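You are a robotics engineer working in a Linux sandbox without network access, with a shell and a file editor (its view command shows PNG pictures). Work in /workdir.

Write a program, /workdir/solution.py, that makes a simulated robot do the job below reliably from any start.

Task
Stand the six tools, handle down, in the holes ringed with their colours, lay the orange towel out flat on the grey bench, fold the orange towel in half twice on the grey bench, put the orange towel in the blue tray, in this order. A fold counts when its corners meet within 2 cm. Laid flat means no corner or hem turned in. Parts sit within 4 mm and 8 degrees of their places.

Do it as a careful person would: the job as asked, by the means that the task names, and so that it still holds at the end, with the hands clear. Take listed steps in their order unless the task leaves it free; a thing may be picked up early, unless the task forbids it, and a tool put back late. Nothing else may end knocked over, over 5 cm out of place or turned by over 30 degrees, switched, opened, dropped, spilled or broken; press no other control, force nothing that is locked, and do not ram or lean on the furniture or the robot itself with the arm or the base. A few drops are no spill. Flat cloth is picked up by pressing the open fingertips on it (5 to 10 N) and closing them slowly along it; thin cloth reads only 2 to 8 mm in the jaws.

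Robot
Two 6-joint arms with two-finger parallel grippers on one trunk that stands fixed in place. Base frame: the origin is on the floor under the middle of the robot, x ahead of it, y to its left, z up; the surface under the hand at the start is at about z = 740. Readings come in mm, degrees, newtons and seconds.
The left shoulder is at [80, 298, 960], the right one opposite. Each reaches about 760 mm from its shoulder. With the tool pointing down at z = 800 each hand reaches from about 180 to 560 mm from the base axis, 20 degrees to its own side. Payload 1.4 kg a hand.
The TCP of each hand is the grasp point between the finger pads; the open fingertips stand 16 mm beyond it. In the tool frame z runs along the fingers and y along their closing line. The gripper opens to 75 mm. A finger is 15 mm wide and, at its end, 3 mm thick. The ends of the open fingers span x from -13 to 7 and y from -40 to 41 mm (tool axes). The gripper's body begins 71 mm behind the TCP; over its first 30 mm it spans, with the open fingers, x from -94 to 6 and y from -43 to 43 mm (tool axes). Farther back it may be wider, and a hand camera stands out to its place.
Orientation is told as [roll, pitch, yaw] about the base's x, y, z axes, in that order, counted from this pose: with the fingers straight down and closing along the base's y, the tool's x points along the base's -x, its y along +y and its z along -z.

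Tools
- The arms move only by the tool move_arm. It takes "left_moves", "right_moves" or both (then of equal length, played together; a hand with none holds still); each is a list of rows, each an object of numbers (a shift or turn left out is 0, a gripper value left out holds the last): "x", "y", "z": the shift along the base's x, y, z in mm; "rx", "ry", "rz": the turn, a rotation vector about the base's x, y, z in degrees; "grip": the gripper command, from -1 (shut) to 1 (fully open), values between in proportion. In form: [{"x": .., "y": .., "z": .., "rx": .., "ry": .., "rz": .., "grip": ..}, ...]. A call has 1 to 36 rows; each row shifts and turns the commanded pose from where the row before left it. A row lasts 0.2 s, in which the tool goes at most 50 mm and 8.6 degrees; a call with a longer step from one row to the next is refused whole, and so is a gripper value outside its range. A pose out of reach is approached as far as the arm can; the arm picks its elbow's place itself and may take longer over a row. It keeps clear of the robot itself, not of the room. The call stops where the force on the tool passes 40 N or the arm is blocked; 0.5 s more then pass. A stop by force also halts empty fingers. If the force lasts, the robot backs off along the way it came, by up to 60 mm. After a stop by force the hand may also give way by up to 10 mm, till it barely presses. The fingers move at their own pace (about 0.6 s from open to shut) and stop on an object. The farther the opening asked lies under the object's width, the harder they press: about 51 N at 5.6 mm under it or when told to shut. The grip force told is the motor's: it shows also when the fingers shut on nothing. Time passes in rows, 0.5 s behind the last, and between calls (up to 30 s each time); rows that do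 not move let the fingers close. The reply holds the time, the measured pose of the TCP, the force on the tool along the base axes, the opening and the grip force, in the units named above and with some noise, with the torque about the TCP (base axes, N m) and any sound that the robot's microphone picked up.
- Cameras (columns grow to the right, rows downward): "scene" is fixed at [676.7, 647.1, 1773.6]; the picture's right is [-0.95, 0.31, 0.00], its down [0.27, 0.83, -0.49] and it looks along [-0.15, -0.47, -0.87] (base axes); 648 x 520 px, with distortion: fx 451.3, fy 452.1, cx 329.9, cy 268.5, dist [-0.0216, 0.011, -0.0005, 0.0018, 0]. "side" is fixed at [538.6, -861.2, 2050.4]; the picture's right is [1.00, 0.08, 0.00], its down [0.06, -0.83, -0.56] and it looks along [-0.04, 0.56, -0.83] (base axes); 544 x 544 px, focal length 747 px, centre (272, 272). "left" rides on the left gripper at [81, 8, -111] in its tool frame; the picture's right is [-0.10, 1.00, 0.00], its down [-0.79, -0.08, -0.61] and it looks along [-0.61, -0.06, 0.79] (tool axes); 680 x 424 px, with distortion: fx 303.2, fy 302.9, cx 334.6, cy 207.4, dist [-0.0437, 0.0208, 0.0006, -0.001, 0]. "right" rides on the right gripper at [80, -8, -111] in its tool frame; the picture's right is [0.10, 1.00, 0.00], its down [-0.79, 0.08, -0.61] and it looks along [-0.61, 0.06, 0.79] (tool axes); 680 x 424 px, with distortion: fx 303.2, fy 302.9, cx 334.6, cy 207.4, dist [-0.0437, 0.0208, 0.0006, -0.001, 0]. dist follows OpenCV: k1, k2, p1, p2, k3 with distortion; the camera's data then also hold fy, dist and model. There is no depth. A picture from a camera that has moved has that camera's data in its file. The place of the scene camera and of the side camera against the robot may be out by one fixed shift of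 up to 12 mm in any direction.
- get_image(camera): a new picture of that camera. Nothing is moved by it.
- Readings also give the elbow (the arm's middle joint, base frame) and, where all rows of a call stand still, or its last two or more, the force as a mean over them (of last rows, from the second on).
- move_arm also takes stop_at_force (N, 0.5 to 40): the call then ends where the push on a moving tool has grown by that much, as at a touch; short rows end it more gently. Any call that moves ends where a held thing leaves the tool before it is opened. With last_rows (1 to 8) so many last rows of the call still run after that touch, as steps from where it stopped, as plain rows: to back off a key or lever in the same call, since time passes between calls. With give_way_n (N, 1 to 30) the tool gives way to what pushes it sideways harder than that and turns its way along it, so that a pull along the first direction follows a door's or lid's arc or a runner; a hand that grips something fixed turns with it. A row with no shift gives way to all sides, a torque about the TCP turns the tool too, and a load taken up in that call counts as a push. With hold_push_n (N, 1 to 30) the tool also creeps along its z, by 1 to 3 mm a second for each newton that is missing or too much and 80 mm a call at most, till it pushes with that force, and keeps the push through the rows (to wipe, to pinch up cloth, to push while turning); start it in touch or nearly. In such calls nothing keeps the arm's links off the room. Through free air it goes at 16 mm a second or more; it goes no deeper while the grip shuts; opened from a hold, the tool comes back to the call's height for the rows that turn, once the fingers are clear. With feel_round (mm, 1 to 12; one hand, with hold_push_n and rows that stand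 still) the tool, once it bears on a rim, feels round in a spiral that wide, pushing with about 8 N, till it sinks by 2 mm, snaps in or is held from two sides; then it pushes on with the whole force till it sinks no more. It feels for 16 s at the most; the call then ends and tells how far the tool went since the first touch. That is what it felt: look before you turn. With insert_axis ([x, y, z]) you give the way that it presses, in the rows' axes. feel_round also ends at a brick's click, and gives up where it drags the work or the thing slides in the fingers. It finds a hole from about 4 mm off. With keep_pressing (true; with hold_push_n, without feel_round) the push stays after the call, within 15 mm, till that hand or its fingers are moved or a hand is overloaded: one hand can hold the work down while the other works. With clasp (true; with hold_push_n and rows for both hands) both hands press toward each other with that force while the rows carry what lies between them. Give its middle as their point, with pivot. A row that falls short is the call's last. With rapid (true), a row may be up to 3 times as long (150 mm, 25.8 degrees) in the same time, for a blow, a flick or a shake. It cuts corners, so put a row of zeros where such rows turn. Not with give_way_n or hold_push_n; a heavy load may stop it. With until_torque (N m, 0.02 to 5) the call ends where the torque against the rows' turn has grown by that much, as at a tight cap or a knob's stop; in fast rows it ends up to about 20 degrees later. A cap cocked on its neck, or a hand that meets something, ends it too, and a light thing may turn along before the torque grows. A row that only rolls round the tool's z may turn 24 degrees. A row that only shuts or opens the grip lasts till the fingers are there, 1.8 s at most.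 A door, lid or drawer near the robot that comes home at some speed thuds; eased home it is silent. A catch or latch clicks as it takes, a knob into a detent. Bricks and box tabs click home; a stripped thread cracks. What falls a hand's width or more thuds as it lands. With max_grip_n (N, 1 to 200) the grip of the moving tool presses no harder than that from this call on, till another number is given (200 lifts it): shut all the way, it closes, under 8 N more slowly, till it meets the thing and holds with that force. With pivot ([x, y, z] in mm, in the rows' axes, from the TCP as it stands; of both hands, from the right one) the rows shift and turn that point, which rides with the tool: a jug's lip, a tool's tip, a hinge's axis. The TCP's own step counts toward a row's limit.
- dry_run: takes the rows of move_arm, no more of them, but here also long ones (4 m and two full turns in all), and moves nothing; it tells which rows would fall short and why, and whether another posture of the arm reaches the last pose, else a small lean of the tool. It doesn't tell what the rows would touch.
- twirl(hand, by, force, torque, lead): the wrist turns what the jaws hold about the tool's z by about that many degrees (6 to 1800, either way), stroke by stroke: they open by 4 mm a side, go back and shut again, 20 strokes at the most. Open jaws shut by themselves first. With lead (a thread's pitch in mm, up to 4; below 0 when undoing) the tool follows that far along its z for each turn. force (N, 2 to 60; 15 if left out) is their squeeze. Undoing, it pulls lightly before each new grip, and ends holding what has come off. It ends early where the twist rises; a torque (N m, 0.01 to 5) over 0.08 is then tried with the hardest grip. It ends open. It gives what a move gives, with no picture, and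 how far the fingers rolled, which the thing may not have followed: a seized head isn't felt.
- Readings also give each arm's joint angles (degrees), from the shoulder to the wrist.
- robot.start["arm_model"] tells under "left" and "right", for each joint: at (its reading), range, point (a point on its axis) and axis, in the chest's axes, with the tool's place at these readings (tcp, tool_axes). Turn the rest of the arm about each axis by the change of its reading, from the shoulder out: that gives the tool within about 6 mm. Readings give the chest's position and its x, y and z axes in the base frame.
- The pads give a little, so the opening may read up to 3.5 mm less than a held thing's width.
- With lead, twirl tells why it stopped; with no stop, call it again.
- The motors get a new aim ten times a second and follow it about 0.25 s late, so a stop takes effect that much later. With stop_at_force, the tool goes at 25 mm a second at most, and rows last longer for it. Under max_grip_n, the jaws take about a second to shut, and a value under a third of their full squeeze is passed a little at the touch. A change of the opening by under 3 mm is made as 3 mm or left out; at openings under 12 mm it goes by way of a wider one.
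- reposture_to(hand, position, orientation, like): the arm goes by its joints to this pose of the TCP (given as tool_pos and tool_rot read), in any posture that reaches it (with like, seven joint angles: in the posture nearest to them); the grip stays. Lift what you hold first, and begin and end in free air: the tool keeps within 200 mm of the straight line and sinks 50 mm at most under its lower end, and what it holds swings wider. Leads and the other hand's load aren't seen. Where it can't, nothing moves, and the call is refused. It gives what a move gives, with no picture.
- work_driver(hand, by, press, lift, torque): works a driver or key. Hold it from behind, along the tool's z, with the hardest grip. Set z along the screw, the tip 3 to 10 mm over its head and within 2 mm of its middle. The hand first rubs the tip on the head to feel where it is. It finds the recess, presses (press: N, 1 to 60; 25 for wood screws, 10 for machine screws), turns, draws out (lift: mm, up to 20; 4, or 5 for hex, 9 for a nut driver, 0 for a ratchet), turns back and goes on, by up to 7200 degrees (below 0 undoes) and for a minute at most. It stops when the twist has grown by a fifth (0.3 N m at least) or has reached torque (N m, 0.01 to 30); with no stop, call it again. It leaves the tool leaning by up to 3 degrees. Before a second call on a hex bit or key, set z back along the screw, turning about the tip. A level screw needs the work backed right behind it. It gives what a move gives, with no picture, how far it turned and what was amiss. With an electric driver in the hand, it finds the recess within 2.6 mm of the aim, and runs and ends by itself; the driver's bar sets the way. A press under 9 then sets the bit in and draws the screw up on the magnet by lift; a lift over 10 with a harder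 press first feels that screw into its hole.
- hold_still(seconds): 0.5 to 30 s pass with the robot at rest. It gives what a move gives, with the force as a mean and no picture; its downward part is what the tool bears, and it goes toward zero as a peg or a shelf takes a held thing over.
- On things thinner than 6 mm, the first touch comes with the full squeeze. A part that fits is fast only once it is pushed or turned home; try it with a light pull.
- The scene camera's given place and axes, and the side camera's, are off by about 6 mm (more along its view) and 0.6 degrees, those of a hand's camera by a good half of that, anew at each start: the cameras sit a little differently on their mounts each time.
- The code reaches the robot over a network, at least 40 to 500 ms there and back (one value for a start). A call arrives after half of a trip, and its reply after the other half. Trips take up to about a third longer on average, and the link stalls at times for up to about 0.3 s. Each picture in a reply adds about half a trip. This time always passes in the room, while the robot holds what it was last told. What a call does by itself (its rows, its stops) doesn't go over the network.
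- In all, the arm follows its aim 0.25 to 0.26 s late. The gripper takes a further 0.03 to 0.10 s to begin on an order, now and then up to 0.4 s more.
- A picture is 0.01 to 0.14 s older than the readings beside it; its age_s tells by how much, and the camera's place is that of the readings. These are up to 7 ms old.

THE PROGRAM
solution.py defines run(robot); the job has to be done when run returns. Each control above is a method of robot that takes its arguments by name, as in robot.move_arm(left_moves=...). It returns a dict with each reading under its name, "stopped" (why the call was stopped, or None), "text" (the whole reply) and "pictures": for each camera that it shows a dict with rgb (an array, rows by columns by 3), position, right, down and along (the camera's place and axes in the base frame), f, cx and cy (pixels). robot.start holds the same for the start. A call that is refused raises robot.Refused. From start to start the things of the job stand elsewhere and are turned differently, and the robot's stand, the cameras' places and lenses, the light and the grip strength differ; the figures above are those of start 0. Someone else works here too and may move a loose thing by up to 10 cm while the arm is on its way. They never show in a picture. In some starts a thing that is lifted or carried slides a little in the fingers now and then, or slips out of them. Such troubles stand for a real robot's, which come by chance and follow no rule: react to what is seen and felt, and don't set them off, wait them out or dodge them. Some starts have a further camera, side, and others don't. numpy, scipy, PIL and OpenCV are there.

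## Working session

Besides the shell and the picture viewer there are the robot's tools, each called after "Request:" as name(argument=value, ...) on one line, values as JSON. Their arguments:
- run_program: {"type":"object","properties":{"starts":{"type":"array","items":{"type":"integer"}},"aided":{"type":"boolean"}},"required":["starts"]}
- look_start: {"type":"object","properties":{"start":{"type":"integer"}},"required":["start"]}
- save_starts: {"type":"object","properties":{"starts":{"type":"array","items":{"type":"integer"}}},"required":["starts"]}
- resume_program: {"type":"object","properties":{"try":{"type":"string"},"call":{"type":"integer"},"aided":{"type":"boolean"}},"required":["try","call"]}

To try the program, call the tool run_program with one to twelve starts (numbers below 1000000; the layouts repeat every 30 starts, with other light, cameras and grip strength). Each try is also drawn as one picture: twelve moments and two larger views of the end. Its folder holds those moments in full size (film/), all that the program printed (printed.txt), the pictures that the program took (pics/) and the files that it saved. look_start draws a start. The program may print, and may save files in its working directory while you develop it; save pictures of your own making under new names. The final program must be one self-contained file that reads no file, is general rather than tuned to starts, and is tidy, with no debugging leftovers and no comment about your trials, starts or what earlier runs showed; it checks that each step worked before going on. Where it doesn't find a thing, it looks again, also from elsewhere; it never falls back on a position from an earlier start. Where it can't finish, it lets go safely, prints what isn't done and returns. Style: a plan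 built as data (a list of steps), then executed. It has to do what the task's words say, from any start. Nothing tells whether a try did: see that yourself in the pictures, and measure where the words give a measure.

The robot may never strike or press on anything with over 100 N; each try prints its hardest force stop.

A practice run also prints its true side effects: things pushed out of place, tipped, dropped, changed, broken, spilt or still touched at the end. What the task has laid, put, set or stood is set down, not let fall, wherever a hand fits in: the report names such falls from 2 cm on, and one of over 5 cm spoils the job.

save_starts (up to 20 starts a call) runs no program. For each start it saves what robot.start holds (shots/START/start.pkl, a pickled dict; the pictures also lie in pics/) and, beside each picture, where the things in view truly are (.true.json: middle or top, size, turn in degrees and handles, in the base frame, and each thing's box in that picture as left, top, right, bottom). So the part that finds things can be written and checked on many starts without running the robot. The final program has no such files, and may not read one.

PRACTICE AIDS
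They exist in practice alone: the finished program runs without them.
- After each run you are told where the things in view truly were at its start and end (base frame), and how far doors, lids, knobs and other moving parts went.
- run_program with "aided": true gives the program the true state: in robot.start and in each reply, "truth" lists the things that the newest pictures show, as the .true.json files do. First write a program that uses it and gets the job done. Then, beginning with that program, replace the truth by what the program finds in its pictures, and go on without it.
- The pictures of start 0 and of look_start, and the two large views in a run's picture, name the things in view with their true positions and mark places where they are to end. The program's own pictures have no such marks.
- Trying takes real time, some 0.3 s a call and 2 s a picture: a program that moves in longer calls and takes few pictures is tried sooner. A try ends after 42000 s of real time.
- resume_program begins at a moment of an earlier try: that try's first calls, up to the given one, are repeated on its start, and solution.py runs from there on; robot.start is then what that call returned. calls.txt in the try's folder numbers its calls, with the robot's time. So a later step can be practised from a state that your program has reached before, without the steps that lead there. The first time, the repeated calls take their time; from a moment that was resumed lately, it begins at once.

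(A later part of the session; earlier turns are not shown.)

```bash
cd /workdir/dev; cat src/10_geometry.py src/20_views.py src/40_arms.py
```

```text
import re
from collections import namedtuple
from functools import lru_cache, partial

import cv2
import numpy as np
from scipy.ndimage import gaussian_filter1d
from scipy.optimize import least_squares, linear_sum_assignment
from scipy.spatial.distance import cdist
from scipy.spatial.transform import Rotation

# Lengths are in mm and angles in degrees.

BENCH = 740.0
UP = np.array([0.0, 0.0, 1.0])


class Failure(Exception):
    """A step could not be done."""


TROUBLES = Failure, ValueError  # the fits raise the second where pictures give them too little to go on


# ---------------------------------------------------------------- geometry

def unit(v):
    v = np.asarray(v, float)
    return v / (np.linalg.norm(v, axis=-1, keepdims=True) + 1e-12)


def length(v):
    return np.linalg.norm(v, axis=-1)


def turn(vector):
    return cv2.Rodrigues(np.radians(np.asarray(vector, float)))[0]


def turn_of(R):
    return Rotation.from_matrix(R).as_rotvec(degrees=True)


def rx(a):
    return turn([a, 0, 0])


def ry(a):
    return turn([0, a, 0])


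def rz(a):
    return turn([0, 0, a])


def heading(v):
    return np.degrees(np.arctan2(v[1], v[0]))


def along(a):
    return np.array([np.cos(np.radians(a)), np.sin(np.radians(a)), 0.0])


def wrap(a, period=360.0):
    return (a + period / 2) % period - period / 2


def at_height(p, z):
    return np.array([p[0], p[1], z], float)


def hand_axes(yaw, lean=0.0, roll=0.0):
    """Tool axes with the fingers down, leaning toward the heading yaw and rolled to its left."""
    return rz(yaw) @ rx(roll) @ ry(180 - lean)


def nudged(pose, x):
    """A pose shifted by x[:3] and turned about its own origin by x[3:6]."""
    return pose[0] + x[:3], turn(x[3:6]) @ pose[1]


def chain(a, b):
    """The pose b, given in the frame a, as seen from outside that frame."""
    return a[0] + a[1] @ b[0], a[1] @ b[1]


def undo(pose):
    return -pose[1].T @ pose[0], pose[1].T


def shifted(pose, shift):
    return pose[0] + shift, pose[1]


def raised(pose, height):
    return shifted(pose, height * UP)


def swing_onto(a, b):
    """The least turn that takes the direction a to b."""
    return turn(unit(np.cross(a, b)) * np.degrees(np.arctan2(length(np.cross(a, b)), np.dot(a, b))))


# ---------------------------------------------------------------- arm kinematics
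# Joints, counted alike on both sides: swing, shoulder, elbow, wrist pitch, wrist yaw, wrist roll.

SIDES = {'left': 1, 'right': -1}
UPPER_ARM, FOREARM, WRIST_LINK, SHOULDER_OUT, ELBOW_BEND = 264.0, 252.2, 74.0, 20.0, 13.76
WRIST_TO_TCP = np.array([43.97, 0.0, 166.3])


def arm_base(side):
    return np.array([60.0, 300.0 * side, 960.0])


def arm_chain(side, q):
    """Shoulder, elbow, wrist pitch joint, wrist centre, and the tool's axes."""
    pitch = q[1] + q[2] + q[3]
    a = np.radians([90, q[1], q[1] + q[2] - ELBOW_BEND, pitch])
    links = np.array([SHOULDER_OUT, UPPER_ARM, FOREARM, WRIST_LINK])
    points = arm_base(side) + np.outer(np.cumsum(links * np.sin(a)), along(q[0])) + np.outer(np.cumsum(links * np.cos(a)), UP)
    return points, rz(q[0]) @ ry(pitch) @ rx(q[4]) @ rz(q[5])


def forward(side, q):
    points, R = arm_chain(side, q)
    return points[3] + R @ WRIST_TO_TCP, R


def inverse(side, p, R):
    w = p - R @ WRIST_TO_TCP - arm_base(side)
    swing = heading(w)
    M = rz(-swing) @ R
    pitch = np.degrees(np.arctan2(M[0, 2], M[2, 2])) % 360
    yaw = np.degrees(np.arcsin(np.clip(-M[1, 2], -1, 1)))
    roll = np.degrees(np.arctan2(M[1, 0], M[1, 1]))
    out = np.hypot(w[0], w[1]) - SHOULDER_OUT - WRIST_LINK * np.sin(np.radians(pitch))
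    up = w[2] - WRIST_LINK * np.cos(np.radians(pitch))
    bend = np.arccos(np.clip((out ** 2 + up ** 2 - UPPER_ARM ** 2 - FOREARM ** 2) / (2 * UPPER_ARM * FOREARM), -1, 1))
    shoulder = np.degrees(np.arctan2(out, up) - np.arctan2(FOREARM * np.sin(bend), UPPER_ARM + FOREARM * np.cos(bend)))
    elbow = np.degrees(bend) + ELBOW_BEND
    return np.array([swing, shoulder, elbow, pitch - shoulder - elbow, yaw, roll])


def slack(q):
    """Degrees left to the nearest joint limit, or to a nearly stretched elbow."""
    return min(q[1] + 60, 112 - q[1], q[2] - 24, 170 - q[2], 88 - abs(q[3]), 88 - abs(q[4]), 118 - abs(q[5]))


def jacobian(side, q):
    """Shift (mm) and turn (degrees) of the tool for one degree at each joint."""
    points, R = arm_chain(side, q)
    tcp = points[3] + R @ WRIST_TO_TCP
    across = along(q[0] + 90)
    axes = np.array([UP, across, across, across, R @ rz(-q[5])[:, 0], R[:, 2]])
    pivots = np.array([arm_base(side), *points, points[3]])
    return np.vstack([np.radians(np.cross(axes, tcp - pivots)).T, axes.T])


# ---------------------------------------------------------------- pictures

def camera_pose(picture):
    u, _, v = np.linalg.svd(np.column_stack([picture['right'], picture['down'], picture['along']]))
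    return np.array(picture['position'], float), u @ v


def sample(image, uv):
    """Image values at pixel places; whole numbers are the pixels' corners."""
    uv = np.clip(uv, -1e4, 1e4).astype(np.float32) - 0.5
    return cv2.remap(image, uv[..., 0], uv[..., 1], cv2.INTER_LINEAR)


class View:
    """A picture, with the best known pose of its camera."""

    def __init__(self, name, picture, pose):
        self.name, self.rgb, self.pose = name, picture['rgb'], pose
        self.focal = np.array([picture['f'], picture.get('fy', picture['f'])])
        self.centre = np.array([picture['cx'], picture['cy']])
        self.dist = np.array(picture.get('dist', np.zeros(5)), float)
        self.lab = cv2.cvtColor(self.rgb.astype(np.float32) / 255, cv2.COLOR_RGB2Lab)
        self.free = np.ones(self.rgb.shape[:2], np.float32)

    def project(self, points, pose=None):
        C, R = pose or self.pose
        local = (np.asarray(points, float) - C) @ R
        depth = np.maximum(local[..., 2], 1e-3)
        x, y = local[..., 0] / depth, local[..., 1] / depth
        k1, k2, p1, p2, k3 = self.dist
        r2 = np.minimum(x * x + y * y, 4)
        s = 1 + r2 * (k1 + r2 * (k2 + r2 * k3))
        bent = np.stack([x * s + 2 * p1 * x * y + p2 * (r2 + 2 * x * x), y * s + p1 * (r2 + 2 * y * y) + 2 * p2 * x * y], -1)
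        return bent * self.focal + self.centre

    def rays(self, uv):
        uv = np.asarray(uv, float)
        xy = cv2.undistortPoints(((uv - self.centre) / self.focal).reshape(-1, 1, 2), np.eye(3), self.dist).reshape(uv.shape)
        return unit(np.concatenate([xy, np.ones_like(xy[..., :1])], -1)) @ self.pose[1].T

    def on_level(self, uv, z):
        d = self.rays(uv)
        return self.pose[0] + d * (z - self.pose[0][2]) / np.minimum(d[..., 2:], -1e-3)

    def covered_by(self, parts):
        """The pixels in which these convex parts show."""
        mask = np.zeros(self.free.shape, np.uint8)
        for part in parts:
            if ((part - self.pose[0]) @ self.pose[1][:, 2]).min() > 5:
                cv2.fillConvexPoly(mask, cv2.convexHull(np.round(np.clip(self.project(part), -4000, 4000)).astype(np.int32)), 1)
        return mask > 0

    def hide(self, parts):
        """Marks what lies behind these convex parts as not to be read."""
        self.free[self.covered_by(parts)] = 0

    def sees(self, points, pose=None):
        return sample(self.free, self.project(points, pose)[None])[0] > 0.99

    def edges(self, points, tangents, reach, pose=None, signs=None):
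        """Seeks the picture's edge across each model edge; signs give the expected Lab step along the normal."""
        uv = self.project(points, pose)
        tangent = unit(self.project(points + 0.5 * tangents, pose) - uv)
        normal = tangent[:, ::-1] * [1, -1]
        s = np.arange(-reach - 2, reach + 2.01, 0.5)
        lines = uv[:, None] + s[:, None] * normal[:, None]
        profile = sum(sample(self.lab, lines + k * tangent[:, None]) for k in (-1, 0, 1)) / 3
        slope = 2 * gaussian_filter1d(profile, 1.4, axis=1, order=1)
        strength = length(slope * [0.6, 1, 1]) if signs is None else np.einsum('nsc,nc->ns', slope, signs)
        usable = sample(self.free, lines) > 0.99
        usable[:, 3:-3] &= usable[:, :-6] & usable[:, 6:]
        peaks = (strength[:, 1:-1] >= strength[:, :-2]) & (strength[:, 1:-1] >= strength[:, 2:]) & usable[:, 1:-1]
        merit = np.where(peaks, strength[:, 1:-1] * np.exp(-0.5 * (s[1:-1] / reach) ** 2), 0)[:, 3:-3]
        i, k = np.arange(len(uv)), merit.argmax(1) + 4
        a, b, c = strength[i, k - 1], strength[i, k], strength[i, k + 1]
        shift = s[k] + 0.25 * (a - c) / np.minimum(a - 2 * b + c, -1e-6)
        found = (merit.max(1) > 0) & (b > 1.5) & usable[:, len(s) // 2]
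        return uv + shift[:, None] * normal, normal, found


class Plan:
    """A level grid of square cells on which pictures are laid out as seen from above."""

    def __init__(self, low, high, cell):
        self.low, self.cell = np.array(low[:2], float), cell
        self.shape = tuple(np.ceil((np.array(high[:2]) - self.low) / cell).astype(int) + 1)
        self.xy = self.low + cell * np.stack(np.indices(self.shape), -1)

    def lay(self, view, image, z):
        return sample(image, view.project(np.dstack([self.xy, np.full(self.shape, z)])))

    def index(self, points):
        return (np.asarray(points, float)[..., :2] - self.low) / self.cell

    def read(self, grid, points):
        ij = self.index(points)
        return sample(grid.astype(np.float32), ij[..., ::-1].reshape(-1, ij.shape[-2] if ij.ndim > 1 else 1, 2) + 0.5).reshape(ij.shape[:-1])

    def fill(self, polygon):
        grid = np.zeros(self.shape, np.uint8)
        cv2.fillPoly(grid, [np.round(self.index(polygon)[:, ::-1] * 16).astype(np.int32)], 1, shift=4)
        return grid > 0


# Hue, its tolerance, and the least saturation of each colour.
HUES = {'red': (2, 10, 0.45), 'yellow': (47, 8, 0.62), 'green': (135, 40, 0.3), 'blue': (212, 22, 0.35),
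        'purple': (275, 32, 0.28), 'orange': (20, 11, 0.5)}


def colour_mask(view, colour):
    hsv = cv2.cvtColor(cv2.GaussianBlur(view.rgb, (0, 0), 0.7).astype(np.float32) / 255, cv2.COLOR_RGB2HSV)
    if colour == 'black':
        dark = (hsv[..., 2] < 0.42 * np.percentile(hsv[..., 2], 70)) & (hsv[..., 1] * hsv[..., 2] < 0.09)
        blackness = cv2.GaussianBlur(view.lab @ np.float32(CONTRAST['black']), (0, 0), 0.7)
        sheen = (cv2.morphologyEx(blackness, cv2.MORPH_TOPHAT, np.ones((31, 31))) > 9) & (hsv[..., 1] < 0.33)
        return (dark | sheen) * view.free
    hue, tolerance, saturation = HUES[colour]
    return ((abs(wrap(hsv[..., 0] - hue)) < tolerance) & (hsv[..., 1] > saturation) & (hsv[..., 2] > 0.1)) * view.free


# ---------------------------------------------------------------- arms

FULL_OPENING = 75.0
FINGERTIPS = np.array([[5.8, -39.0, 13.5], [5.8, 39.0, 13.5]])
# How far the command must lead each joint before it moves, upward and downward in angle.
FRICTION = np.array([[0.3, 1.5, 0.85, 1.3, 1.1, 0.85], [-0.3, -1.45, -1.35, -1.3, -1.1, -0.85]])
GEAR_PLAY = np.array([0.25, 0.0, 0.0, 0.0, 0.1, 0.1])
STIFFNESS = np.array([80.0, 80.0, 80.0, 10.0, 10.0, 10.0])  # N m for one radian
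JOINT_RANGE = np.array([[-170, -80, 19, -87, -87, -117], [170, 115, 172, 87, 87, 117]])
WRIST_LEAD = np.array([0.0, 0.0, 0.0, 0.6, 0.6, 0.6])  # rows by which the slow wrist is led
# Spread of an arm's errors: six joint offsets, the camera's shift and turn, the wrist's sag.
ARM_ERROR_SPREAD = np.array([1.0, 1.0, 1.2, 2.0, 2.0, 2.0, 3.5, 3.5, 3.5, 0.35, 0.35, 0.35, 0.4])

# Cuts through a finger: tool z, the x of its slanting edge, its thickness.
FINGER_CUTS = ((16, -7, 3), (-10, -29, 9), (-32, -49, 15), (-42, -65, 19), (-55, -95, 24), (-70, -97, 27))


def box_corners(low, high):
    return np.array([[x, y, z] for x in (low[0], high[0]) for y in (low[1], high[1]) for z in (low[2], high[2])], float)


def gripper_parts(opening):
    """Convex parts of the hand, each by its corners in the tool's frame."""
    parts = [box_corners((-94, -43, -101), (6, 43, -71)), box_corners((-80, -35, -200), (-8, 35, -101)), box_corners((72, -20, -134), (96, 20, -109))]
    for side in (-1, 1):
        cuts = [[(x, side * (opening / 2 + y), z) for x in (7, edge) for y in (0, thickness)] for z, edge, thickness in FINGER_CUTS]
        parts += [np.array(a + b, float) for a, b in zip(cuts, cuts[1:])]
    return parts


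@lru_cache(maxsize=None)
def gripper_points(opening, count=5):
    """Points all over the hand, in the tool's frame."""
    pairs = [(a, b) for part in gripper_parts(opening) for k, a in enumerate(part) for b in part[k + 1:]]
    return np.unique(np.round([a + s * (b - a) for a, b in pairs for s in np.linspace(0, 1, count)]), axis=0)


def body_of(side, pose, opening):
    """Centres and radii of balls that cover the hand and its arm."""
    q = inverse(side, *pose)
    (shoulder, elbow, pitch, wrist), _ = arm_chain(side, q)
    crook = elbow + rz(q[0]) @ ry(q[1] + q[2]) @ [-60, 0, 0]
    motor = wrist + rz(q[0]) @ ry(q[1:4].sum()) @ [-66, 0, 0]
    links = [(shoulder + elbow) / 2, elbow, *np.linspace(crook, pitch, 5), wrist, motor]
    hand = pose[0] + gripper_points(5 * round(opening / 5), 3) @ pose[1].T
    return np.vstack([links, hand]), np.append([35, 45, 40, 36, 36, 38, 50, 42, 46], np.zeros(len(hand)))


class Arm:
    """One arm: what it reads, what it was told, and its calibration."""

    def __init__(self, name, start):
        self.name, self.side = name, SIDES[name]
        self.errors = np.zeros(len(ARM_ERROR_SPREAD))
        self.q, self.way = None, np.zeros(6)
        self.read(start)
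        self.aim = self.q.copy()
        p, R = forward(self.side, self.q)
        C, axes = camera_pose(start['pictures'][name])
        self.given_mount = R.T @ (C - p), R.T @ axes

    def read(self, reply):
        R = Rotation.from_euler('xyz', reply[self.name + '_tool_rot'], degrees=True).as_matrix() @ hand_axes(0)
        self.note(inverse(self.side, np.array(reply[self.name + '_tool_pos']), R))
        self.width, self.posture = reply[self.name + '_gripper_width'], list(reply[self.name + '_joint angles'])
        self.force = np.array(reply.get(self.name + '_mean force', reply[self.name + '_ft_force']))

    def read_picture(self, picture):
        C, axes = camera_pose(picture)
        R = axes @ self.given_mount[1].T
        self.note(inverse(self.side, C - R @ self.given_mount[0], R))

    def note(self, q):
        if self.q is not None:
            self.way = np.clip(self.way + (q - self.q) / np.maximum(GEAR_PLAY, 0.2), -1, 1)
        self.q = q

    def true_joints(self, q, way=0.0, errors=None):
        errors = self.errors if errors is None else errors
        reach = UPPER_ARM * np.sin(np.radians(q[1])) + FOREARM * np.sin(np.radians(q[1] + q[2] - ELBOW_BEND))
        sag = np.array([0, 0.0013 * (reach - 300), 0, (0.9 + errors[12]) * np.sin(np.radians(q[1:4].sum())), 0, 0])
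        return q + errors[:6] + sag - GEAR_PLAY * way

    def joints_for(self, pose):
        q = inverse(self.side, *pose)
        return 2 * q - self.true_joints(q)

    def slack(self, pose):
        q = self.joints_for(pose)
        return slack(q) if q[2] > ELBOW_BEND + 3 else q[2] - 24 - length(forward(self.side, self.true_joints(q))[0] - pose[0]) / 3

    @property
    def pose(self):
        return forward(self.side, self.true_joints(self.q, self.way))

    def mount(self, errors=None):
        return nudged(self.given_mount, (self.errors if errors is None else errors)[6:12])

    def camera(self, pose=None, errors=None):
        (p, R), (C, axes) = pose or self.pose, self.mount(errors)
        return p + R @ C, R @ axes

    def tool_for(self, camera):
        C, axes = self.mount()
        R = camera[1] @ axes.T
        return camera[0] - R @ C, R

    def hide_gripper(self, view):
        """Marks the fingers and the gripper's body as not to be read in this hand's picture."""
        half = self.width / 2
        parts = [[(x, y, z) for x, z in ((9, -69), (-90, -69), (9, -90)) for y in (-60, 60)]]
        for s in (-1, 1):
            parts.append([(x, s * (half + y), z) for x, z, thick in ((8, 17, 4), (-5, 17, 4), (8, -8, 7), (-22, -8, 7)) for y in (-0.5, thick)])
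            parts.append([(x, s * (half + y), z) for x, z, thick in ((8, -8, 7), (-22, -8, 7), (9, -50, 19), (9, -70, 21), (-72, -70, 21))
                          for y in (-0.5, thick)])
        for part in parts:
            hull = cv2.convexHull(np.round(view.project(part, self.mount())).astype(np.int32))
            cv2.fillConvexPoly(view.free, hull, 0)
        view.free = cv2.erode(view.free, np.ones((3, 3)))

    def lean_for(self, q, force):
        """How far the command must lie beyond the joints for the tool to push with this force."""
        return np.degrees(np.degrees(jacobian(self.side, q)[:3].T @ force / 1000) / STIFFNESS)

    def aims(self, track):
        """Commands, one for each row, that take the joints along a track in spite of their friction."""
        where, lead, out = self.q.copy(), np.clip(self.aim - self.q, FRICTION[1], FRICTION[0]), []
        for k, q in enumerate(track):
            step = q - where
            moves = abs(step) > 0.12
            lead = np.where(moves, np.where(step > 0, FRICTION[0], FRICTION[1]), lead)
            where = np.where(moves, q, where)
            out.append(where + lead + WRIST_LEAD * (track[min(k + 1, len(track) - 1)] - q))
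        return out


def pose_between(a, b, share):
    return a[0] + share * (b[0] - a[0]), turn(share * turn_of(b[1] @ a[1].T)) @ a[1]


class Rig:
    """Both arms and all cameras."""

    def __init__(self, robot):
        self.robot = robot
        self.arms = {name: Arm(name, robot.start) for name in SIDES}
        self.left, self.right = self.arms['left'], self.arms['right']
        self.fixed = {name: camera_pose(p) for name, p in robot.start['pictures'].items() if name not in SIDES}
        self.stopped, self.time = None, 0.0

    def other(self, arm):
        return self.right if arm is self.left else self.left

    def look(self, name):
        picture = self.robot.get_image(camera=name)['pictures'][name]
        if name in self.fixed:
            return View(name, picture, self.fixed[name])
        arm = self.arms[name]
        arm.read_picture(picture)
        view = View(name, picture, arm.camera())
        view.joints = arm.q, arm.way
        arm.hide_gripper(view)
        return view

    def play(self, aims, grips=None, rest=0, **options):
        """Sends joint commands, a list for each arm, as rows; grips lists an opening (mm) or None for each of them.

        Commands that the robot finds out of reach are left out."""
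        grips, count = grips or {}, len(next(iter(aims.values())))
        aims = {arm: np.clip(track, *JOINT_RANGE) for arm, track in aims.items()}
        rows, owners = {arm: [] for arm in aims}, []
        last = {arm: forward(arm.side, arm.aim) for arm in aims}
        for k in range(count):
            poses = {arm: forward(arm.side, aims[arm][k]) for arm in aims}
            steps = {arm: np.append(poses[arm][0] - last[arm][0], turn_of(poses[arm][1] @ last[arm][1].T)) for arm in aims}
            parts = 1 + int(max(max(length(s[:3]) / 49, length(s[3:]) / 8.5) for s in steps.values()) / (3 if options.get('rapid') else 1))
            for arm in aims:
                row = dict(zip(('x', 'y', 'z', 'rx', 'ry', 'rz'), (steps[arm] / parts).tolist()))
                if arm in grips and grips[arm][k] is not None:
                    row['grip'] = float(np.clip(2 * grips[arm][k] / FULL_OPENING - 1, -1, 1))
                rows[arm] += [row] * parts
            last, owners = poses, owners + [k] * parts
        for first in range(0, len(owners) + rest, 36):
            try:
                reply = self.robot.move_arm(**{arm.name + '_moves': (rows[arm] + [{}] * rest)[first:first + 36] for arm in aims}, **options)
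            except self.robot.Refused as refusal:
                raise Failure('a move was refused: %s' % refusal)
            self.take(reply)
            short = [int(number) for key in reply if 'out of reach' in key for number in re.findall(r'\d+', str(reply[key]))[:1]]
            if self.stopped or short:
                break
        stopped = self.stopped
        for arm in aims:
            arm.aim = np.clip(arm.q, *JOINT_RANGE) if stopped or short else aims[arm][-1]
            if short and not stopped or arm.posture[3] < ELBOW_BEND:
                self.restate(arm)
        self.stopped = stopped
        if short and not stopped:
            k = owners[min(first + min(short), len(owners)) - 1] + 2
            if k < count:
                return self.play({arm: aims[arm][k:] for arm in aims}, {arm: grips[arm][k:] for arm in grips}, rest, **options)
        return not self.stopped

    def take(self, reply):
        self.stopped, self.time = reply['stopped'], reply['t']
        for arm in self.arms.values():
            arm.read(reply)

    def restate(self, arm):
        """Rows only tell changes; this gives an arm's command anew as a whole, with the elbow bent the usual way."""
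        p, R = forward(arm.side, arm.aim)
        angles = Rotation.from_matrix(R @ hand_axes(0).T).as_euler('xyz', degrees=True)
        like = np.array(arm.posture)
        like[[1, 3, 4]] = arm.aim[1:4]
        try:
            self.take(self.robot.reposture_to(hand=arm.name, position=p.tolist(), orientation=angles.tolist(), like=like.tolist()))
        except self.robot.Refused as refusal:
            print('The %s arm keeps its command: %s' % (arm.name, refusal))
            LOG('TROUBLE refused', refusal)

    def tracks(self, paths, speed, straight=True):
        """Joint tracks, row by row, through the waypoints of each arm; all arms pass their waypoints together, with no speed given one in each row."""
        poses = {arm: [arm.pose, *path] for arm, path in paths.items()}
        joints = {arm: np.array([arm.joints_for(pose) for pose in poses[arm]]) for arm in paths}
        rows = np.max([[1 + int(max(length(b[0] - a[0]) / (0.2 * speed), length(turn_of(b[1] @ a[1].T)) / 6.5, abs(step).max() / 7)) if speed else 1
                        for a, b, step in zip(poses[arm], poses[arm][1:], np.diff(joints[arm], axis=0))] for arm in paths], axis=0)
        legs = [(k, (row + 1) / count) for k, count in enumerate(rows) for row in range(count)]
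        return {arm: [arm.joints_for(pose_between(poses[arm][k], poses[arm][k + 1], s)) if straight else q[k] + s * (q[k + 1] - q[k]) for k, s in legs]
                for arm, q in joints.items()}

    def move(self, paths, speed=160.0, straight=True, openings=None, rest=1, push=None):
        """Moves the arms through their waypoints, setting the openings at the outset and pushing as told all along."""
        aims, options = {}, {} if speed else {'rapid': True}
        for arm, track in self.tracks(paths, speed, straight).items():
            aims[arm] = [a + (0 if push is None else arm.lean_for(q, push)) for a, q in zip(arm.aims(track), track)]
        grips = {arm: [opening] * len(aims[arm]) for arm, opening in (openings or {}).items()}
        return self.play(aims, grips, rest, **options)

    def grip(self, arms, openings, rest=0, **options):
        """Takes the fingers through a list of openings, one for each row, with the arms at rest."""
        return self.play({arm: [arm.aim] * len(openings) for arm in arms}, {arm: openings for arm in arms}, rest, **options)

    def settle(self, goals, tolerance=1.5, point=np.zeros(3), weights=(1, 1, 1), tries=5, swing=True):
        """Works the joints free of their friction until a point of each tool is at its goal; tells the largest miss."""
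        for attempt in range(tries + 1):
            aims, worst = {}, 0.0
            for arm, goal in goals.items():
                p, R = arm.pose
                miss = np.append((goal[0] + goal[1] @ point - p - R @ point) * weights, turn_of(goal[1] @ R.T))
                worst = max(worst, length(miss[:3]))
                if length(miss[:3]) < tolerance and length(miss[3:]) < 1.5 + tolerance / 2:
                    continue
                J = jacobian(arm.side, arm.q)
                J[:3] = (J[:3] + np.radians(np.cross(J[3:].T, R @ point)).T) * np.array(weights)[:, None]
                free, scale = np.array([swing] + [True] * 5), np.array([1, 1, 1, 0.6, 0.6, 0.6])
                for _ in range(2):
                    A = J * scale[:, None] * free
                    step = np.linalg.solve(A.T @ A + np.diag([0.6, 0.6, 0.6, 0.05, 0.05, 0.02]), A.T @ (miss * scale))
                    free = abs(step) > [0.12, 0.15, 0.15, 0.05, 0.05, 0.3]
                lead = arm.aim - arm.q
                needed = np.where(step > 0, FRICTION[0], FRICTION[1]) * 0.9
                needed = np.where(lead / needed > 0.75, lead, needed)
                aims[arm] = [arm.q + np.where(free, step + needed, 0.6 * lead)]
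            if not aims or attempt == tries:
                break
            if not self.play(aims, rest=2):
                return np.inf
        return worst
```

```bash
cd /workdir/dev; cat src/65_reach.py src/68_finding.py; cat devlib.py
```

```text
# ---------------------------------------------------------------- choosing poses and ways that are clear

ROOM_WANTED, SLACK_WANTED = 9.0, 7.0


def tips_at(point, R):
    """The pose in which the ends of the fingers are at this point, with their lowest corner at its height."""
    return point - 16 * R[:, 2] + 7 * abs(R[2, 0]) * UP, R


def tips_of(pose):
    return pose[0] - tips_at(np.zeros(3), pose[1])[0]


def yaw_of(R):
    """The heading that the hand has once it is set upright."""
    return wrap(heading((swing_onto(R[:, 2], -UP) @ R)[:, 1]) - 90)


def cheapest(scene, arm, options, opening, other, lifts=(0,), but=None):
    """The cost and pose of the best of the options (cost, pose); want of reach or room, at each of the lifts, adds to the cost."""
    best = (np.inf, None)
    for cost, pose in sorted(options, key=lambda option: option[0]):
        if cost >= best[0]:
            break
        cost += 10 * max(SLACK_WANTED - min(arm.slack(raised(pose, lift)) for lift in lifts), 0) ** 1.5 + 6 * max(abs(arm.joints_for(pose)[4]) - 55, 0)
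        if cost < best[0]:
            cost += 6 * max(ROOM_WANTED - min(scene.room(arm, raised(pose, lift), opening, other, but) for lift in lifts), 0) ** 1.5
            best = min(best, (cost, pose), key=lambda b: b[0])
    return best


def nearest_pose(scene, arm, point, R, opening, other=None, last=None, most_change=180):
    """The cost and pose with the fingertips at the point that is turned least from R, and from the last one, yet in reach and clear."""
    out, options = heading(point - arm_base(arm.side)), []
    for lean in range(-16, 90, 8):
        for roll in (0, -15, 15, -30, 30):
            tilt = turn(roll * along(out)) @ turn(-lean * along(out + 90))
            for swerve in range(-90, 91, 15):
                axes = tilt @ rz(swerve) @ R
                change = 0 if last is None else np.degrees(np.arccos(np.clip((np.trace(axes @ last.T) - 1) / 2, -1, 1)))
                options.append((abs(swerve) + 0.5 * abs(lean) + 0.8 * abs(roll) + 0.3 * change + 4 * max(change - most_change, 0), tips_at(point, axes)))
    return cheapest(scene, arm, options, opening, other)


def free_pose(scene, arm, *wish):
    cost, pose = nearest_pose(scene, arm, *wish)
    if cost > 400:
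        raise Failure('the %s hand has no room or reach there' % arm.name)
    return pose


def find_way(scene, goals, openings):
    """The room to spare and the waypoints of a way that is high and wide enough to be clear."""
    rig = scene.rig
    widths = {arm: max(arm.width, openings.get(arm, 0)) for arm in goals}
    best = (-np.inf, None)
    for height, apart in ((70, 0), (70, 50), (130, 0), (130, 60), (200, 0), (200, 100), (270, 0), (270, 140)):
        paths = {arm: [] for arm in goals}
        for arm, goal in goals.items():
            other = rig.other(arm)
            for pose, beside in ((arm.pose, other.pose), (goal, goals.get(other, other.pose))):
                tips = tips_of(pose)
                away = apart * along(heading(tips - tips_of(beside))) * (length(tips - tips_of(beside)) < 350)
                paths[arm].append(nearest_pose(scene, arm, at_height(tips + away, max(tips[2], BENCH + height)), pose[1], widths[arm])[1])
            paths[arm].append(goal)
        poses = {arm: [forward(arm.side, arm.true_joints(q)) for q in track] for arm, track in rig.tracks(paths, 160, straight=False).items()}
        rooms = [min(scene.room(arm, poses[arm][k], widths[arm], poses[rig.other(arm)][k] if len(goals) > 1 else rig.other(arm).pose) for arm in goals)
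                 for k in range(len(next(iter(poses.values()))))]
        best = max(best, (min(rooms) - min(rooms[0], rooms[-1], 2 * ROOM_WANTED), paths), key=lambda b: b[0])
        if best[0] > -3:
            break
    LOG('   travel', height, apart, best[0], min(rooms))
    return best


def travel(scene, goals, openings=None, rest=3):
    """Takes hands to their goals; if there is no clear way, empty hands first go to their rest, one after the other."""
    rig, openings = scene.rig, openings or {}
    spare, paths = find_way(scene, goals, openings)
    idle = [arm for arm in rig.arms.values() if not is_holding(arm)]
    while spare < -12 and idle:
        ways = {arm: find_way(scene, {arm: rest_pose(arm)}, {}) for arm in idle}
        arm = max(idle, key=lambda arm: ways[arm][0])
        idle.remove(arm)
        rig.move(ways[arm][1], straight=False, rest=2)
        spare, paths = find_way(scene, goals, openings)
    if spare < -25:
        raise Failure('there is no clear way for the arms')
    arrived = rig.move(paths, straight=False, openings=openings, rest=rest)
    if not arrived and 'held thing left' in rig.stopped:
        arrived = rig.move(find_way(scene, goals, openings)[1], straight=False, openings=openings, rest=rest)
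    if not arrived or rest and any(length(arm.pose[0] - goal[0]) > 70 for arm, goal in goals.items()):
        raise Failure('an arm does not get through')


def free_poses(scene, places, last, most_change=180):
    """Free poses for hands that are to be at their places at the same time; last gives both hands' poses before."""
    poses = dict(last)
    for checked in (False, True) if len(places) > 1 else (True,):
        for arm, place in places.items():
            poses[arm] = free_pose(scene, arm, *place, arm.width, poses[scene.rig.other(arm)] if checked else None, last[arm][1], most_change)
    return poses


def carry(scene, ways, speed=130.0, rest=1):
    """Takes the fingertips straight through points, each with the axes that the hand should have there."""
    rig = scene.rig
    last = {arm: arm.pose for arm in rig.arms.values()}
    ways = {arm: [(tips_of(arm.pose), arm.pose[1])] + way for arm, way in ways.items()}
    paths = {arm: [] for arm in ways}
    for k in range(1, len(next(iter(ways.values())))):
        steps = 1 + bool(speed) * int(max(max(length(way[k][0] - way[k - 1][0]) / 110, length(turn_of(way[k][1] @ way[k - 1][1].T)) / 40) for way in ways.values()))
        for share in np.arange(1, steps + 1) / steps:
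            last = free_poses(scene, {arm: pose_between(way[k - 1], way[k], share) for arm, way in ways.items()}, last, 180 if speed else 17)
            for arm in ways:
                paths[arm].append(last[arm])
    LOG('   carry', {arm.name[0]: ' '.join('%d/%d/%d/%d' % (yaw_of(p[1]), np.degrees(np.arccos(np.clip(-p[1][2, 2], -1, 1))), arm.slack(p), scene.room(arm, p, arm.width, paths[rig.other(arm)][k] if len(paths) > 1 else None)) for k, p in enumerate(path)) for arm, path in paths.items()})
    return rig.move(paths, speed, rest=rest)


# ---------------------------------------------------------------- finding the towel and the tray

TOWEL_LENGTH, TOWEL_WIDTH, LAYER = 408.0, 298.0, 6.0
WHOLE_BENCH, MID_BENCH = ((130, -640), (900, 480)), ((190, -420), (820, 330))
Tip = namedtuple('Tip', 'point inward flaw')
ROUNDED, SHAPELESS = 0.8, 1.0  # the flaws of a mere end of the outline, and of a place within it
BALL = np.vstack([box_corners(-np.ones(3), np.ones(3)) * 0.66, 1.15 * np.eye(3), -1.15 * np.eye(3)])


def disc(radius):
    return cv2.getStructuringElement(cv2.MORPH_ELLIPSE, (2 * int(radius) + 1,) * 2)


def grown(mask, radius):
    return cv2.dilate(mask.astype(np.uint8), disc(radius)) > 0


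def largest_patch(mask):
    count, labels, stats, _ = cv2.connectedComponentsWithStats(mask.astype(np.uint8))
    return labels == 1 + stats[1:, cv2.CC_STAT_AREA].argmax() if count > 1 else mask


def over_area(view, low, high):
    """The pixels whose rays come down on this part of the bench."""
    height, width = view.free.shape
    ground = view.on_level(4.0 * np.stack(np.meshgrid(np.arange(width // 4), np.arange(height // 4)), -1) + 2, BENCH)[..., :2]
    inside = ((ground > low) & (ground < high)).all(-1)
    return (cv2.resize(inside.astype(np.uint8), (width, height), interpolation=cv2.INTER_NEAREST) > 0) & (view.free > 0)


def patches_like(core, amount, least, floor, alike, area):
    """The patches that reach into the area and have the least share of the core's amount of colour, against what lies around the core."""
    if core.sum() < 120:
        return np.zeros_like(core)
    full, around = np.median(amount[core]), max(np.percentile(amount[grown(core, 20) & ~grown(core, 4)], 35), floor)
    mask = (amount > around + least * (full - around)) & alike
    mask = cv2.morphologyEx(cv2.morphologyEx(mask.astype(np.uint8), cv2.MORPH_OPEN, disc(1)), cv2.MORPH_CLOSE, disc(2))
    count, labels = cv2.connectedComponents(mask)
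    strong = np.bincount(labels[area & (amount > 0.7 * full)], minlength=count)
    return (strong[labels] > 25 + 0.03 * np.bincount(labels.ravel())[labels]) & (mask > 0)


def mark_things(view, bounds):
    """Notes in the view which pixels show the towel, which must reach into the bounds, and which the tray."""
    red, green, blue = cv2.GaussianBlur(view.rgb.astype(np.float32), (0, 0), 0.7).transpose(2, 0, 1)
    warmth, redness = (red - blue) / (red + green + blue + 15), (red - green) / (red - blue + 1e-3)
    area = over_area(view, *bounds)
    core = largest_patch(~grown(~(area & (warmth > 0.27) & (red > 45) & (abs(redness - 0.66) < 0.13)), 2))
    shade = np.median(redness[core]) if core.any() else 0
    view.towel = patches_like(core, warmth, 0.36, -0.03, (redness > shade - 0.11) & (redness < shade + 0.32), area)
    area = over_area(view, WHOLE_BENCH[0], (900, 100))
    view.tray = patches_like(largest_patch(area & (warmth < -0.13) & (abs(redness - 0.45) < 0.25)), -warmth, 0.28, -0.08, abs(redness - 0.45) < 0.5, area)


def look(scene, name, bounds=MID_BENCH):
    """A view with the towel and the tray marked in it, and all but the tray that may stand before them hidden."""
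    view = scene.rig.look(name)
    beside_fingers = view.free > 0
    middle, half = np.array(PLATFORM)
    parts = [box_corners((-60, y, 793), (middle[0] + half[0] + 6, y + 110, 868)) for y in range(-440, 440, 110)]
    for arm in scene.rig.arms.values():
        centres, radii = body_of(arm.side, arm.pose, arm.width)
        balls = [centre + (radius + 8) * BALL for centre, radius in zip([arm_base(arm.side), *centres[:9]], [50, *radii[:9]])]
        parts += [np.vstack(pair) for pair in zip(balls, balls[1:])]
        if arm.name != name:
            hand = gripper_parts(arm.width) + [box_corners((-30, -10, -190), (90, 10, -125))]
            parts += [(arm.pose[0] + part[:, None] @ arm.pose[1].T + 7 * BALL).reshape(-1, 3) for part in hand]
    view.hide(parts)
    mark_things(view, bounds)
    view.hide([scene.stand.to_base(box_corners((STAND_X - 15, -100, 0), (STAND_X + 15, 100, STAND_TOP + TOOL_LENGTH - HOLE_DEPTH + 5)))])
    board = view.covered_by([scene.board.to_base(box_corners((-175, -115, 0), (175, 115, BOARD_TOP + 2))),
                             scene.board.to_base(box_corners((-174, -85, 0), (100, 85, 42))),
                             scene.stand.to_base(box_corners((STAND_X - 32, -109, 0), (STAND_X + 32, 109, STAND_TOP + 3)))])
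    view.free[board & ~view.covered_by([scene.board.to_base(board_outline(5))])] = 0
    # the fingers and the board shine orange beside the towel, so only a wide patch on the board counts
    wide = cv2.morphologyEx(view.towel.astype(np.uint8), cv2.MORPH_OPEN, disc(min(22 * view.focal[0] / length(view.pose[0] - scene.board.pose[0]), 30)))
    view.towel &= beside_fingers & (~board | (wide > 0))
    return view


def overview(scene, arms):
    """Views from the fixed cameras, and from these hands raised at their own sides."""
    middle = at_height(scene.workplace + [190, 0], BENCH)
    goals = {}
    for arm in arms:
        R = hand_axes(-62 * arm.side, 3)
        goals[arm] = middle - 500 * R @ unit([-0.54, 0, 0.84]) - R @ arm.mount()[0], R
    travel(scene, goals, dict.fromkeys(arms, FULL_OPENING), rest=4)
    return [look(scene, name) for name in [arm.name for arm in arms] + list(scene.rig.fixed)]


def rim_of(view, mask, other):
    """Pixel places on the mask's outline where nothing else stands before it."""
    contours = cv2.findContours(mask.astype(np.uint8), cv2.RETR_EXTERNAL, cv2.CHAIN_APPROX_NONE)[0]
    uv = np.vstack([np.zeros((0, 2), int)] + [contour[::2, 0] for contour in contours])
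    clear = cv2.erode(((view.free > 0) & ~other).astype(np.uint8), disc(3), borderValue=0)
    return uv[clear[uv[:, 1], uv[:, 0]] > 0] + 0.5


def rectangle(middle, yaw, half):
    """Corners, counter-clockwise from the one that is near and left at yaw 0."""
    return middle[:2] + np.array([[-1, 1], [-1, -1], [1, -1], [1, 1]]) * half @ rz(yaw)[:2, :2].T


def frame_yaw(corners):
    """The heading of a rectangle's sides, within a quarter turn of the base's x."""
    return wrap(heading(corners[2] + corners[3] - corners[0] - corners[1]), 180)


def sizes_of(corners):
    """The lengths of the near, right, far and left side."""
    return length(np.roll(corners, -1, 0) - corners)


def outside_sides(corners, points):
    """How far each point lies outside each side of a convex outline."""
    sides = unit(np.roll(corners, -1, 0) - corners)
    normals = sides[:, ::-1] * [1, -1]
    return points[..., :2] @ normals.T - (corners * normals).sum(1)


def fit_slab(rims, corners, heights, firmness):
    """Fits the four corners of a slab that lies on the bench to its rims, given as pairs of a view and pixel places.

    heights gives its height at each side, and firmness how well it keeps its shape.
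    Also tells what length of each side was seen, and how much of the rims near it agrees."""
    grounds = [np.vstack([view.on_level(uv, BENCH + z)[:, :2] for view, uv in rims if len(uv)] + [np.zeros((0, 2))]) for z in (1, 31)]
    first = corners - corners.mean(0)

    def misses(corners):
        low, high = (outside_sides(corners, ground) for ground in grounds)
        return np.minimum(low, low + (high - low) * (np.array(heights) - 1) / 30)

    def misfit(x, near, scale, guess):
        corners = x[3:].reshape(4, 2) + x[:2] + first @ rz(x[2])[:2, :2].T
        miss = misses(corners)[near].max(1) / scale
        return np.concatenate([np.sign(miss) * np.sqrt(np.log1p(miss ** 2)), (x[:3] - guess) / [25, 25, 8], x[3:] * firmness])

    x = np.concatenate([corners.mean(0), np.zeros(9)])
    guess = x[:3].copy()
    for scale in (10, 4, 2):
        near = abs(misses(corners).max(1)) < 4 * scale
        x = least_squares(misfit, x, args=(near, scale, guess), max_nfev=20).x
        corners = x[3:].reshape(4, 2) + x[:2] + first @ rz(x[2])[:2, :2].T
    miss = misses(corners)
    agree = abs(miss.max(1)) < 6
    seen = [8.0 * len(np.unique(grounds[0][agree & (miss.argmax(1) == k)] @ unit(corners[(k + 1) % 4] - corners[k]) // 8)) for k in range(4)]
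    return corners, np.array(seen), agree.sum() / max((abs(miss.max(1)) < 45).sum(), 1)


def creases_in(view):
    """The pixels of the towel at which its shading changes sharply: at ridges, and at hems that lie on it."""
    inner = cv2.erode((view.towel & (view.free > 0)).astype(np.uint8), disc(3), borderValue=0).astype(np.float32)
    level = np.log(view.rgb.astype(np.float32).sum(2) + 10)
    fine, coarse = (cv2.GaussianBlur(level * inner, (0, 0), s) / (cv2.GaussianBlur(inner, (0, 0), s) + 1e-6) for s in (1.5, 4.5))
    return abs(fine - coarse) * inner > 0.06


class Footprint:
    """Where on a level the views show a thing, and where they show that there is none of it.

    Unknown things may stand before the fixed cameras, so these count only where no hand sees the bench."""

    def __init__(self, views, masks, z):
        self.plan = plan = Plan(*WHOLE_BENCH, 2.0)
        shown, self.bare, self.creased, settled = np.zeros((4, *plan.shape), bool)
        for view, mask in sorted(zip(views, masks), key=lambda pair: pair[0].name not in SIDES):
            here = plan.lay(view, mask.astype(np.float32), z) > 0.5
            clear = plan.lay(view, view.free * ~grown(view.towel & ~mask, 2), z) > 0.99
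            shown |= here
            if view.name in SIDES:
                self.creased |= plan.lay(view, creases_in(view).astype(np.float32), z) > 0.5
                self.bare |= clear & ~here
                settled |= clear
            else:
                self.bare |= clear & ~here & ~settled
        covered = shown & ~self.bare
        self.covered = covered & largest_patch(grown(cv2.erode(covered.astype(np.uint8), disc(3)), 11))
        self.cells = plan.xy[self.covered]
        self.area = len(self.cells) * plan.cell ** 2

    def creased_within(self, corners, margin):
        """The creased area that lies more than the margin inside an outline."""
        return (outside_sides(corners, self.plan.xy[self.creased]).max(1) < -margin).sum() * self.plan.cell ** 2

    def lack_at(self, corners):
        """How far each corner lies out on the bare bench."""
        return cdist(corners, self.plan.xy[~self.bare]).min(1)

    def end_toward(self, outward, near=None, pull=0.0):
        """The middle of the outline's end in a heading, as a tip; near restricts it to the surroundings of a point, to which pull draws it."""
        cells = self.cells if near is None else self.cells[length(self.cells - near[:2]) < 130]
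        if len(cells) < 100:
            raise Failure('the towel is not in view')
        out = cells @ along(outward)[:2] - (pull * length(cells - near[:2]) if pull else 0)
        middle = cells[out > out.max() - 14].mean(0)
        point = cells[(length(cells - middle) - 0.9 * out).argmin()]
        return Tip(at_height(point, BENCH), heading(cells[length(cells - point) < 40].mean(0) - point), ROUNDED)

    def tip_near(self, point, within):
        return min((tip for tip in self.tips() if length(tip.point - point) < within), key=lambda tip: length(tip.point - point), default=None)

    def box(self):
        """The least rectangle about the thing, or None."""
        if len(self.cells) < 1000:
            return None
        middle, size, yaw = cv2.minAreaRect(self.cells.astype(np.float32))
        return rectangle(np.array(middle), wrap(yaw, 90), np.array(size if abs(wrap(yaw, 180)) < 45 else size[::-1]) / 2)

    def is_packet(self):
        """Whether it is the towel, folded up."""
        box = self.box()
        return box is not None and 0.84 * sizes_of(box)[:2].prod() < self.area < 0.62 * TOWEL_LENGTH * TOWEL_WIDTH

    def tips(self):
        """The outline's tips, each as its place, the heading into the cloth, and how unlike a free square corner it is."""
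        plan, rim = self.plan, self.covered & grown(self.bare, 1)
        filled = self.covered + 0.5 * (~self.covered & ~self.bare)
        near, far = (cv2.filter2D(filled, -1, disc(r / plan.cell) / disc(r / plan.cell).sum()) for r in (20, 46))
        share = np.where(rim, near + far, 9) / 2
        found = []
        while share.min() < 0.41 and len(found) < 8:
            cell = np.unravel_index(share.argmin(), share.shape)
            away = plan.xy - plan.xy[cell]
            distance = length(away)
            share[distance < 36] = 9
            tip = self.covered & (distance < 44)
            flaw = abs(near[cell] - 0.27) + abs(far[cell] - 0.26) + 0.4 * self.creased[tip].mean()
            if tip.sum() > 0.09 * (distance < 44).sum():
                found.append(Tip(at_height(plan.xy[cell], BENCH), heading(away[tip].mean(0)), flaw))
        return found


def towel_footprint(views, z=BENCH + 4):
    return Footprint(views, [view.towel for view in views], z)


def fit_towel(views, corners, heights, firmness=0.1):
    return fit_slab([(view, rim_of(view, view.towel, view.tray)) for view in views if view.name in SIDES], corners, heights, firmness)


def fit_tray(scene, views):
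    """Takes the tray's place from the views if they show it; tells whether they do.

    Unless it stands about as it did, two opposite walls have to tell its length from its width."""
    rims = [(view, rim_of(view, view.tray, view.towel)) for view in views]
    guesses = [(scene.tray.pose[0], scene.tray.yaw)] if scene.tray else []
    box = Footprint(views, [view.tray for view in views], BENCH + TRAY_TOP / 2).box()
    if box is not None:
        guesses += [(box.mean(0), heading(box[3] - box[0]) + quarter) for quarter in (0, 90)]
    for middle, yaw in guesses:
        corners, seen, share = fit_slab(rims, rectangle(middle, yaw, TRAY_HALF), [TRAY_TOP] * 4, 0.6)
        LOG('   tray', ''.join(view.name[0] for view in views), corners.mean(0), heading(corners[3] - corners[0]), seen, share)
        tray = Tray((*corners.mean(0), frame_yaw(corners)))
        sure = np.minimum(seen[:2], seen[2:]).max() > 20 or scene.tray and tray.is_near(scene.tray, 130, 35)
        if sure and share > 0.65 and seen[::2].sum() > 70 and seen[1::2].sum() > 70:
            scene.tray = tray
            return True
    return False


# ======== development helpers (not part of the final program)
import copy, os, pickle, time, traceback
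np.set_printoptions(precision=1, suppress=True, linewidth=220)
_STATE = dict(t=0.0, calls=0, truth={}, n=0)
def LOG(*a):
    with open('log.txt', 'a') as f:
        print('%6.1f #%d' % (_STATE['t'], _STATE['calls']), *[round(float(x), 2) if isinstance(x, (float, np.floating)) else x for x in a], file=f)
def SAVE(name, image):
    _STATE['n'] += 1
    cv2.imwrite('d%03d_%s.png' % (_STATE['n'], name), np.ascontiguousarray(image[..., ::-1]) if image.ndim == 3 else image)
def DUMP(name, thing):
    _STATE['n'] += 1
    pickle.dump(thing, open('d%03d_%s.pkl' % (_STATE['n'], name), 'wb'))
def TRUTH(name):
    return _STATE['truth'].get(name)
def ALIAS():
    import sys, types
    m = types.ModuleType('<run_path>'); m.__dict__.update(globals()); sys.modules['<run_path>'] = m
def _slim(self):
    d = dict(self.__dict__); d.pop('lab', None); d['free'] = d['free'].astype(np.uint8); return d
def _fat(self, d):
    self.__dict__.update(d); self.free = self.free.astype(np.float32); self.lab = cv2.cvtColor(self.rgb.astype(np.float32) / 255, cv2.COLOR_RGB2Lab)
View.__getstate__, View.__setstate__ = _slim, _fat
class Spy:
    def __init__(self, robot):
        ALIAS()
        self._r = robot; self.start = robot.start; self.Refused = robot.Refused
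        self._see(robot.start)
    def _see(self, r):
        _STATE['t'] = r.get('t', _STATE['t'])
        for o in r.get('truth', []):
            if 'top' in o: _STATE.setdefault('places', {})[o['name']] = o
            if 'centre' in o: _STATE['truth'][o['name']] = o
        odd = {k: v for k, v in r.items() if not any(s in k for s in ('tool_', 'ft_force', 'torque', 'gripper_', 'joint angles', 'elbow', 'chest', 'truth', 'pictures', 'text', 'arm_model', 'joints allow', 'mean force', 'taken', 'stops so far', 'stopped in')) and k != 't' and v}
        if odd: LOG('  REPLY', odd)
    def __getattr__(self, name):
        def call(**k):
            r = getattr(self._r, name)(**k)
            _STATE['calls'] += 1
            self._see(r)
            return r
        return call
def CHECKPOINT(tag, scene, *things):
    robot, scene.rig.robot = scene.rig.robot, None
    pickle.dump((scene, things), open('cp_%d.pkl' % _STATE['calls'], 'wb'))
    scene.rig.robot = robot
    LOG('checkpoint', tag)
def RESTORE(robot, path):
    scene, things = pickle.load(open(path, 'rb'))
    scene.rig.robot = robot
    if getattr(scene, 'tray', None) is None:
        scene.tray = None
    _STATE['calls'] = int(path.split('_')[-1][:-4])
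    return (scene, *things)
def TOWEL():
    o = TRUTH('orange towel')
    return np.array(o['own_corners'])
def SNAP(rig, tag, names=None):
    views = [rig.look(n) for n in (names or rig.fixed)]
    DUMP(tag, views)
    o = TRUTH('orange towel') or {}
    LOG('SNAP', _STATE['n'], tag, np.array(o.get('own_corners', [])).astype(int).tolist(), o.get('lies_open'), o.get('top_z'), {k: v for k, v in o.items() if k not in ('name', 'centre', 'corners', 'own_corners', 'lies_open', 'top_z', 'box')})
    return views
def TRUE_TRAY(scene):
    o = TRUTH('blue tray') or _STATE['places']['blue tray']
    scene.tray = Tray(level_pose(o.get('centre', o.get('top')), wrap(o['yaw'] + 90, 180)))
def P(*a): return np.array(a, float)
def two(rig, a, b, Ra, Rb):
    return {rig.left: (np.array(a, float), Ra), rig.right: (np.array(b, float), Rb)}
def go(rig, *steps, **k):
    LOG('   slack', [[round(a.slack(p)) for a, p in poses.items()] for poses in steps])
    rig.move({a: [poses[a] for poses in steps] for a in steps[0]}, **k)
def VARIANT(base, variants):
    "the variant for this try, by the number of its folder"
    import glob
    n = max(int(os.path.basename(d)[:3]) for d in glob.glob('/workdir/runs/[0-9]*'))
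    LOG('VARIANT', n, os.getcwd(), variants[(n - base) % len(variants)])
    return variants[(n - base) % len(variants)]
def CORNERS():
    o = TRUTH('orange towel') or {}
    return '| %s %s' % (str(np.array(o.get('own_corners', [])).astype(int).tolist()).replace(' ', ''), o.get('lies_open'))
VAR = {}
def REPORT():
    o = TRUTH('orange towel'); t = TRUTH('blue tray')
    if not o: return ''
    c = np.array(o['own_corners']); d = cdist(c[:, :2], c[:, :2]); order = c[:, 2].argsort()
    return 'open %s top %s pairs %s by height %s tray %s' % (o.get('lies_open'), o.get('top_z'), d[np.triu_indices(4, 1)].round(), (c[order] - c[order[0]] * [1, 1, 0]).astype(int).tolist(), t and (t['centre'], t['yaw']))
def AUTORESTORE(robot):
    import glob, re
    best = (1e9, None)
    for log in glob.glob('/workdir/runs/*/log.txt'):
        for t, n in re.findall(r'([\d.]+) #(\d+) checkpoint', open(log).read()):
            path = os.path.dirname(log) + '/cp_%s.pkl' % n
            if abs(float(t) - robot.start['t']) < 1.5 and os.path.exists(path):
                s, _ = pickle.load(open(path, 'rb'))
                d = sum(length(forward(a.side, a.q)[0] - robot.start[a.name + '_tool_pos']) for a in s.rig.arms.values()) + abs(float(t) - robot.start['t'])
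                best = min(best, (d, path))
    out = RESTORE(robot, best[1])
    LOG('restored', best)
    for a in out[0].rig.arms.values():
        a.read(robot.start)
    return out
def ORDER():
    "truth indices: A1 (lower, left), A2 (upper, left), B1 (lower, right), B2 (upper, right) of the halved towel"
    if not TRUTH('orange towel'): return
    c = TOWEL(); o = c[:, 0].argsort(); held, free = o[:2], o[2:]
    held = held[np.argsort(-c[held, 1])]; free = free[np.argsort(-c[free, 1])]
    VAR['order'] = [free[0], held[0], free[1], held[1]]
class _Rows(np.ndarray):
    def __str__(self): return '| ' + str(np.asarray(self).round(1).tolist()).replace(' ', '')
def STACK():
    return (TOWEL()[VAR['order']] if 'order' in VAR else np.zeros((4, 3))).view(_Rows)
```

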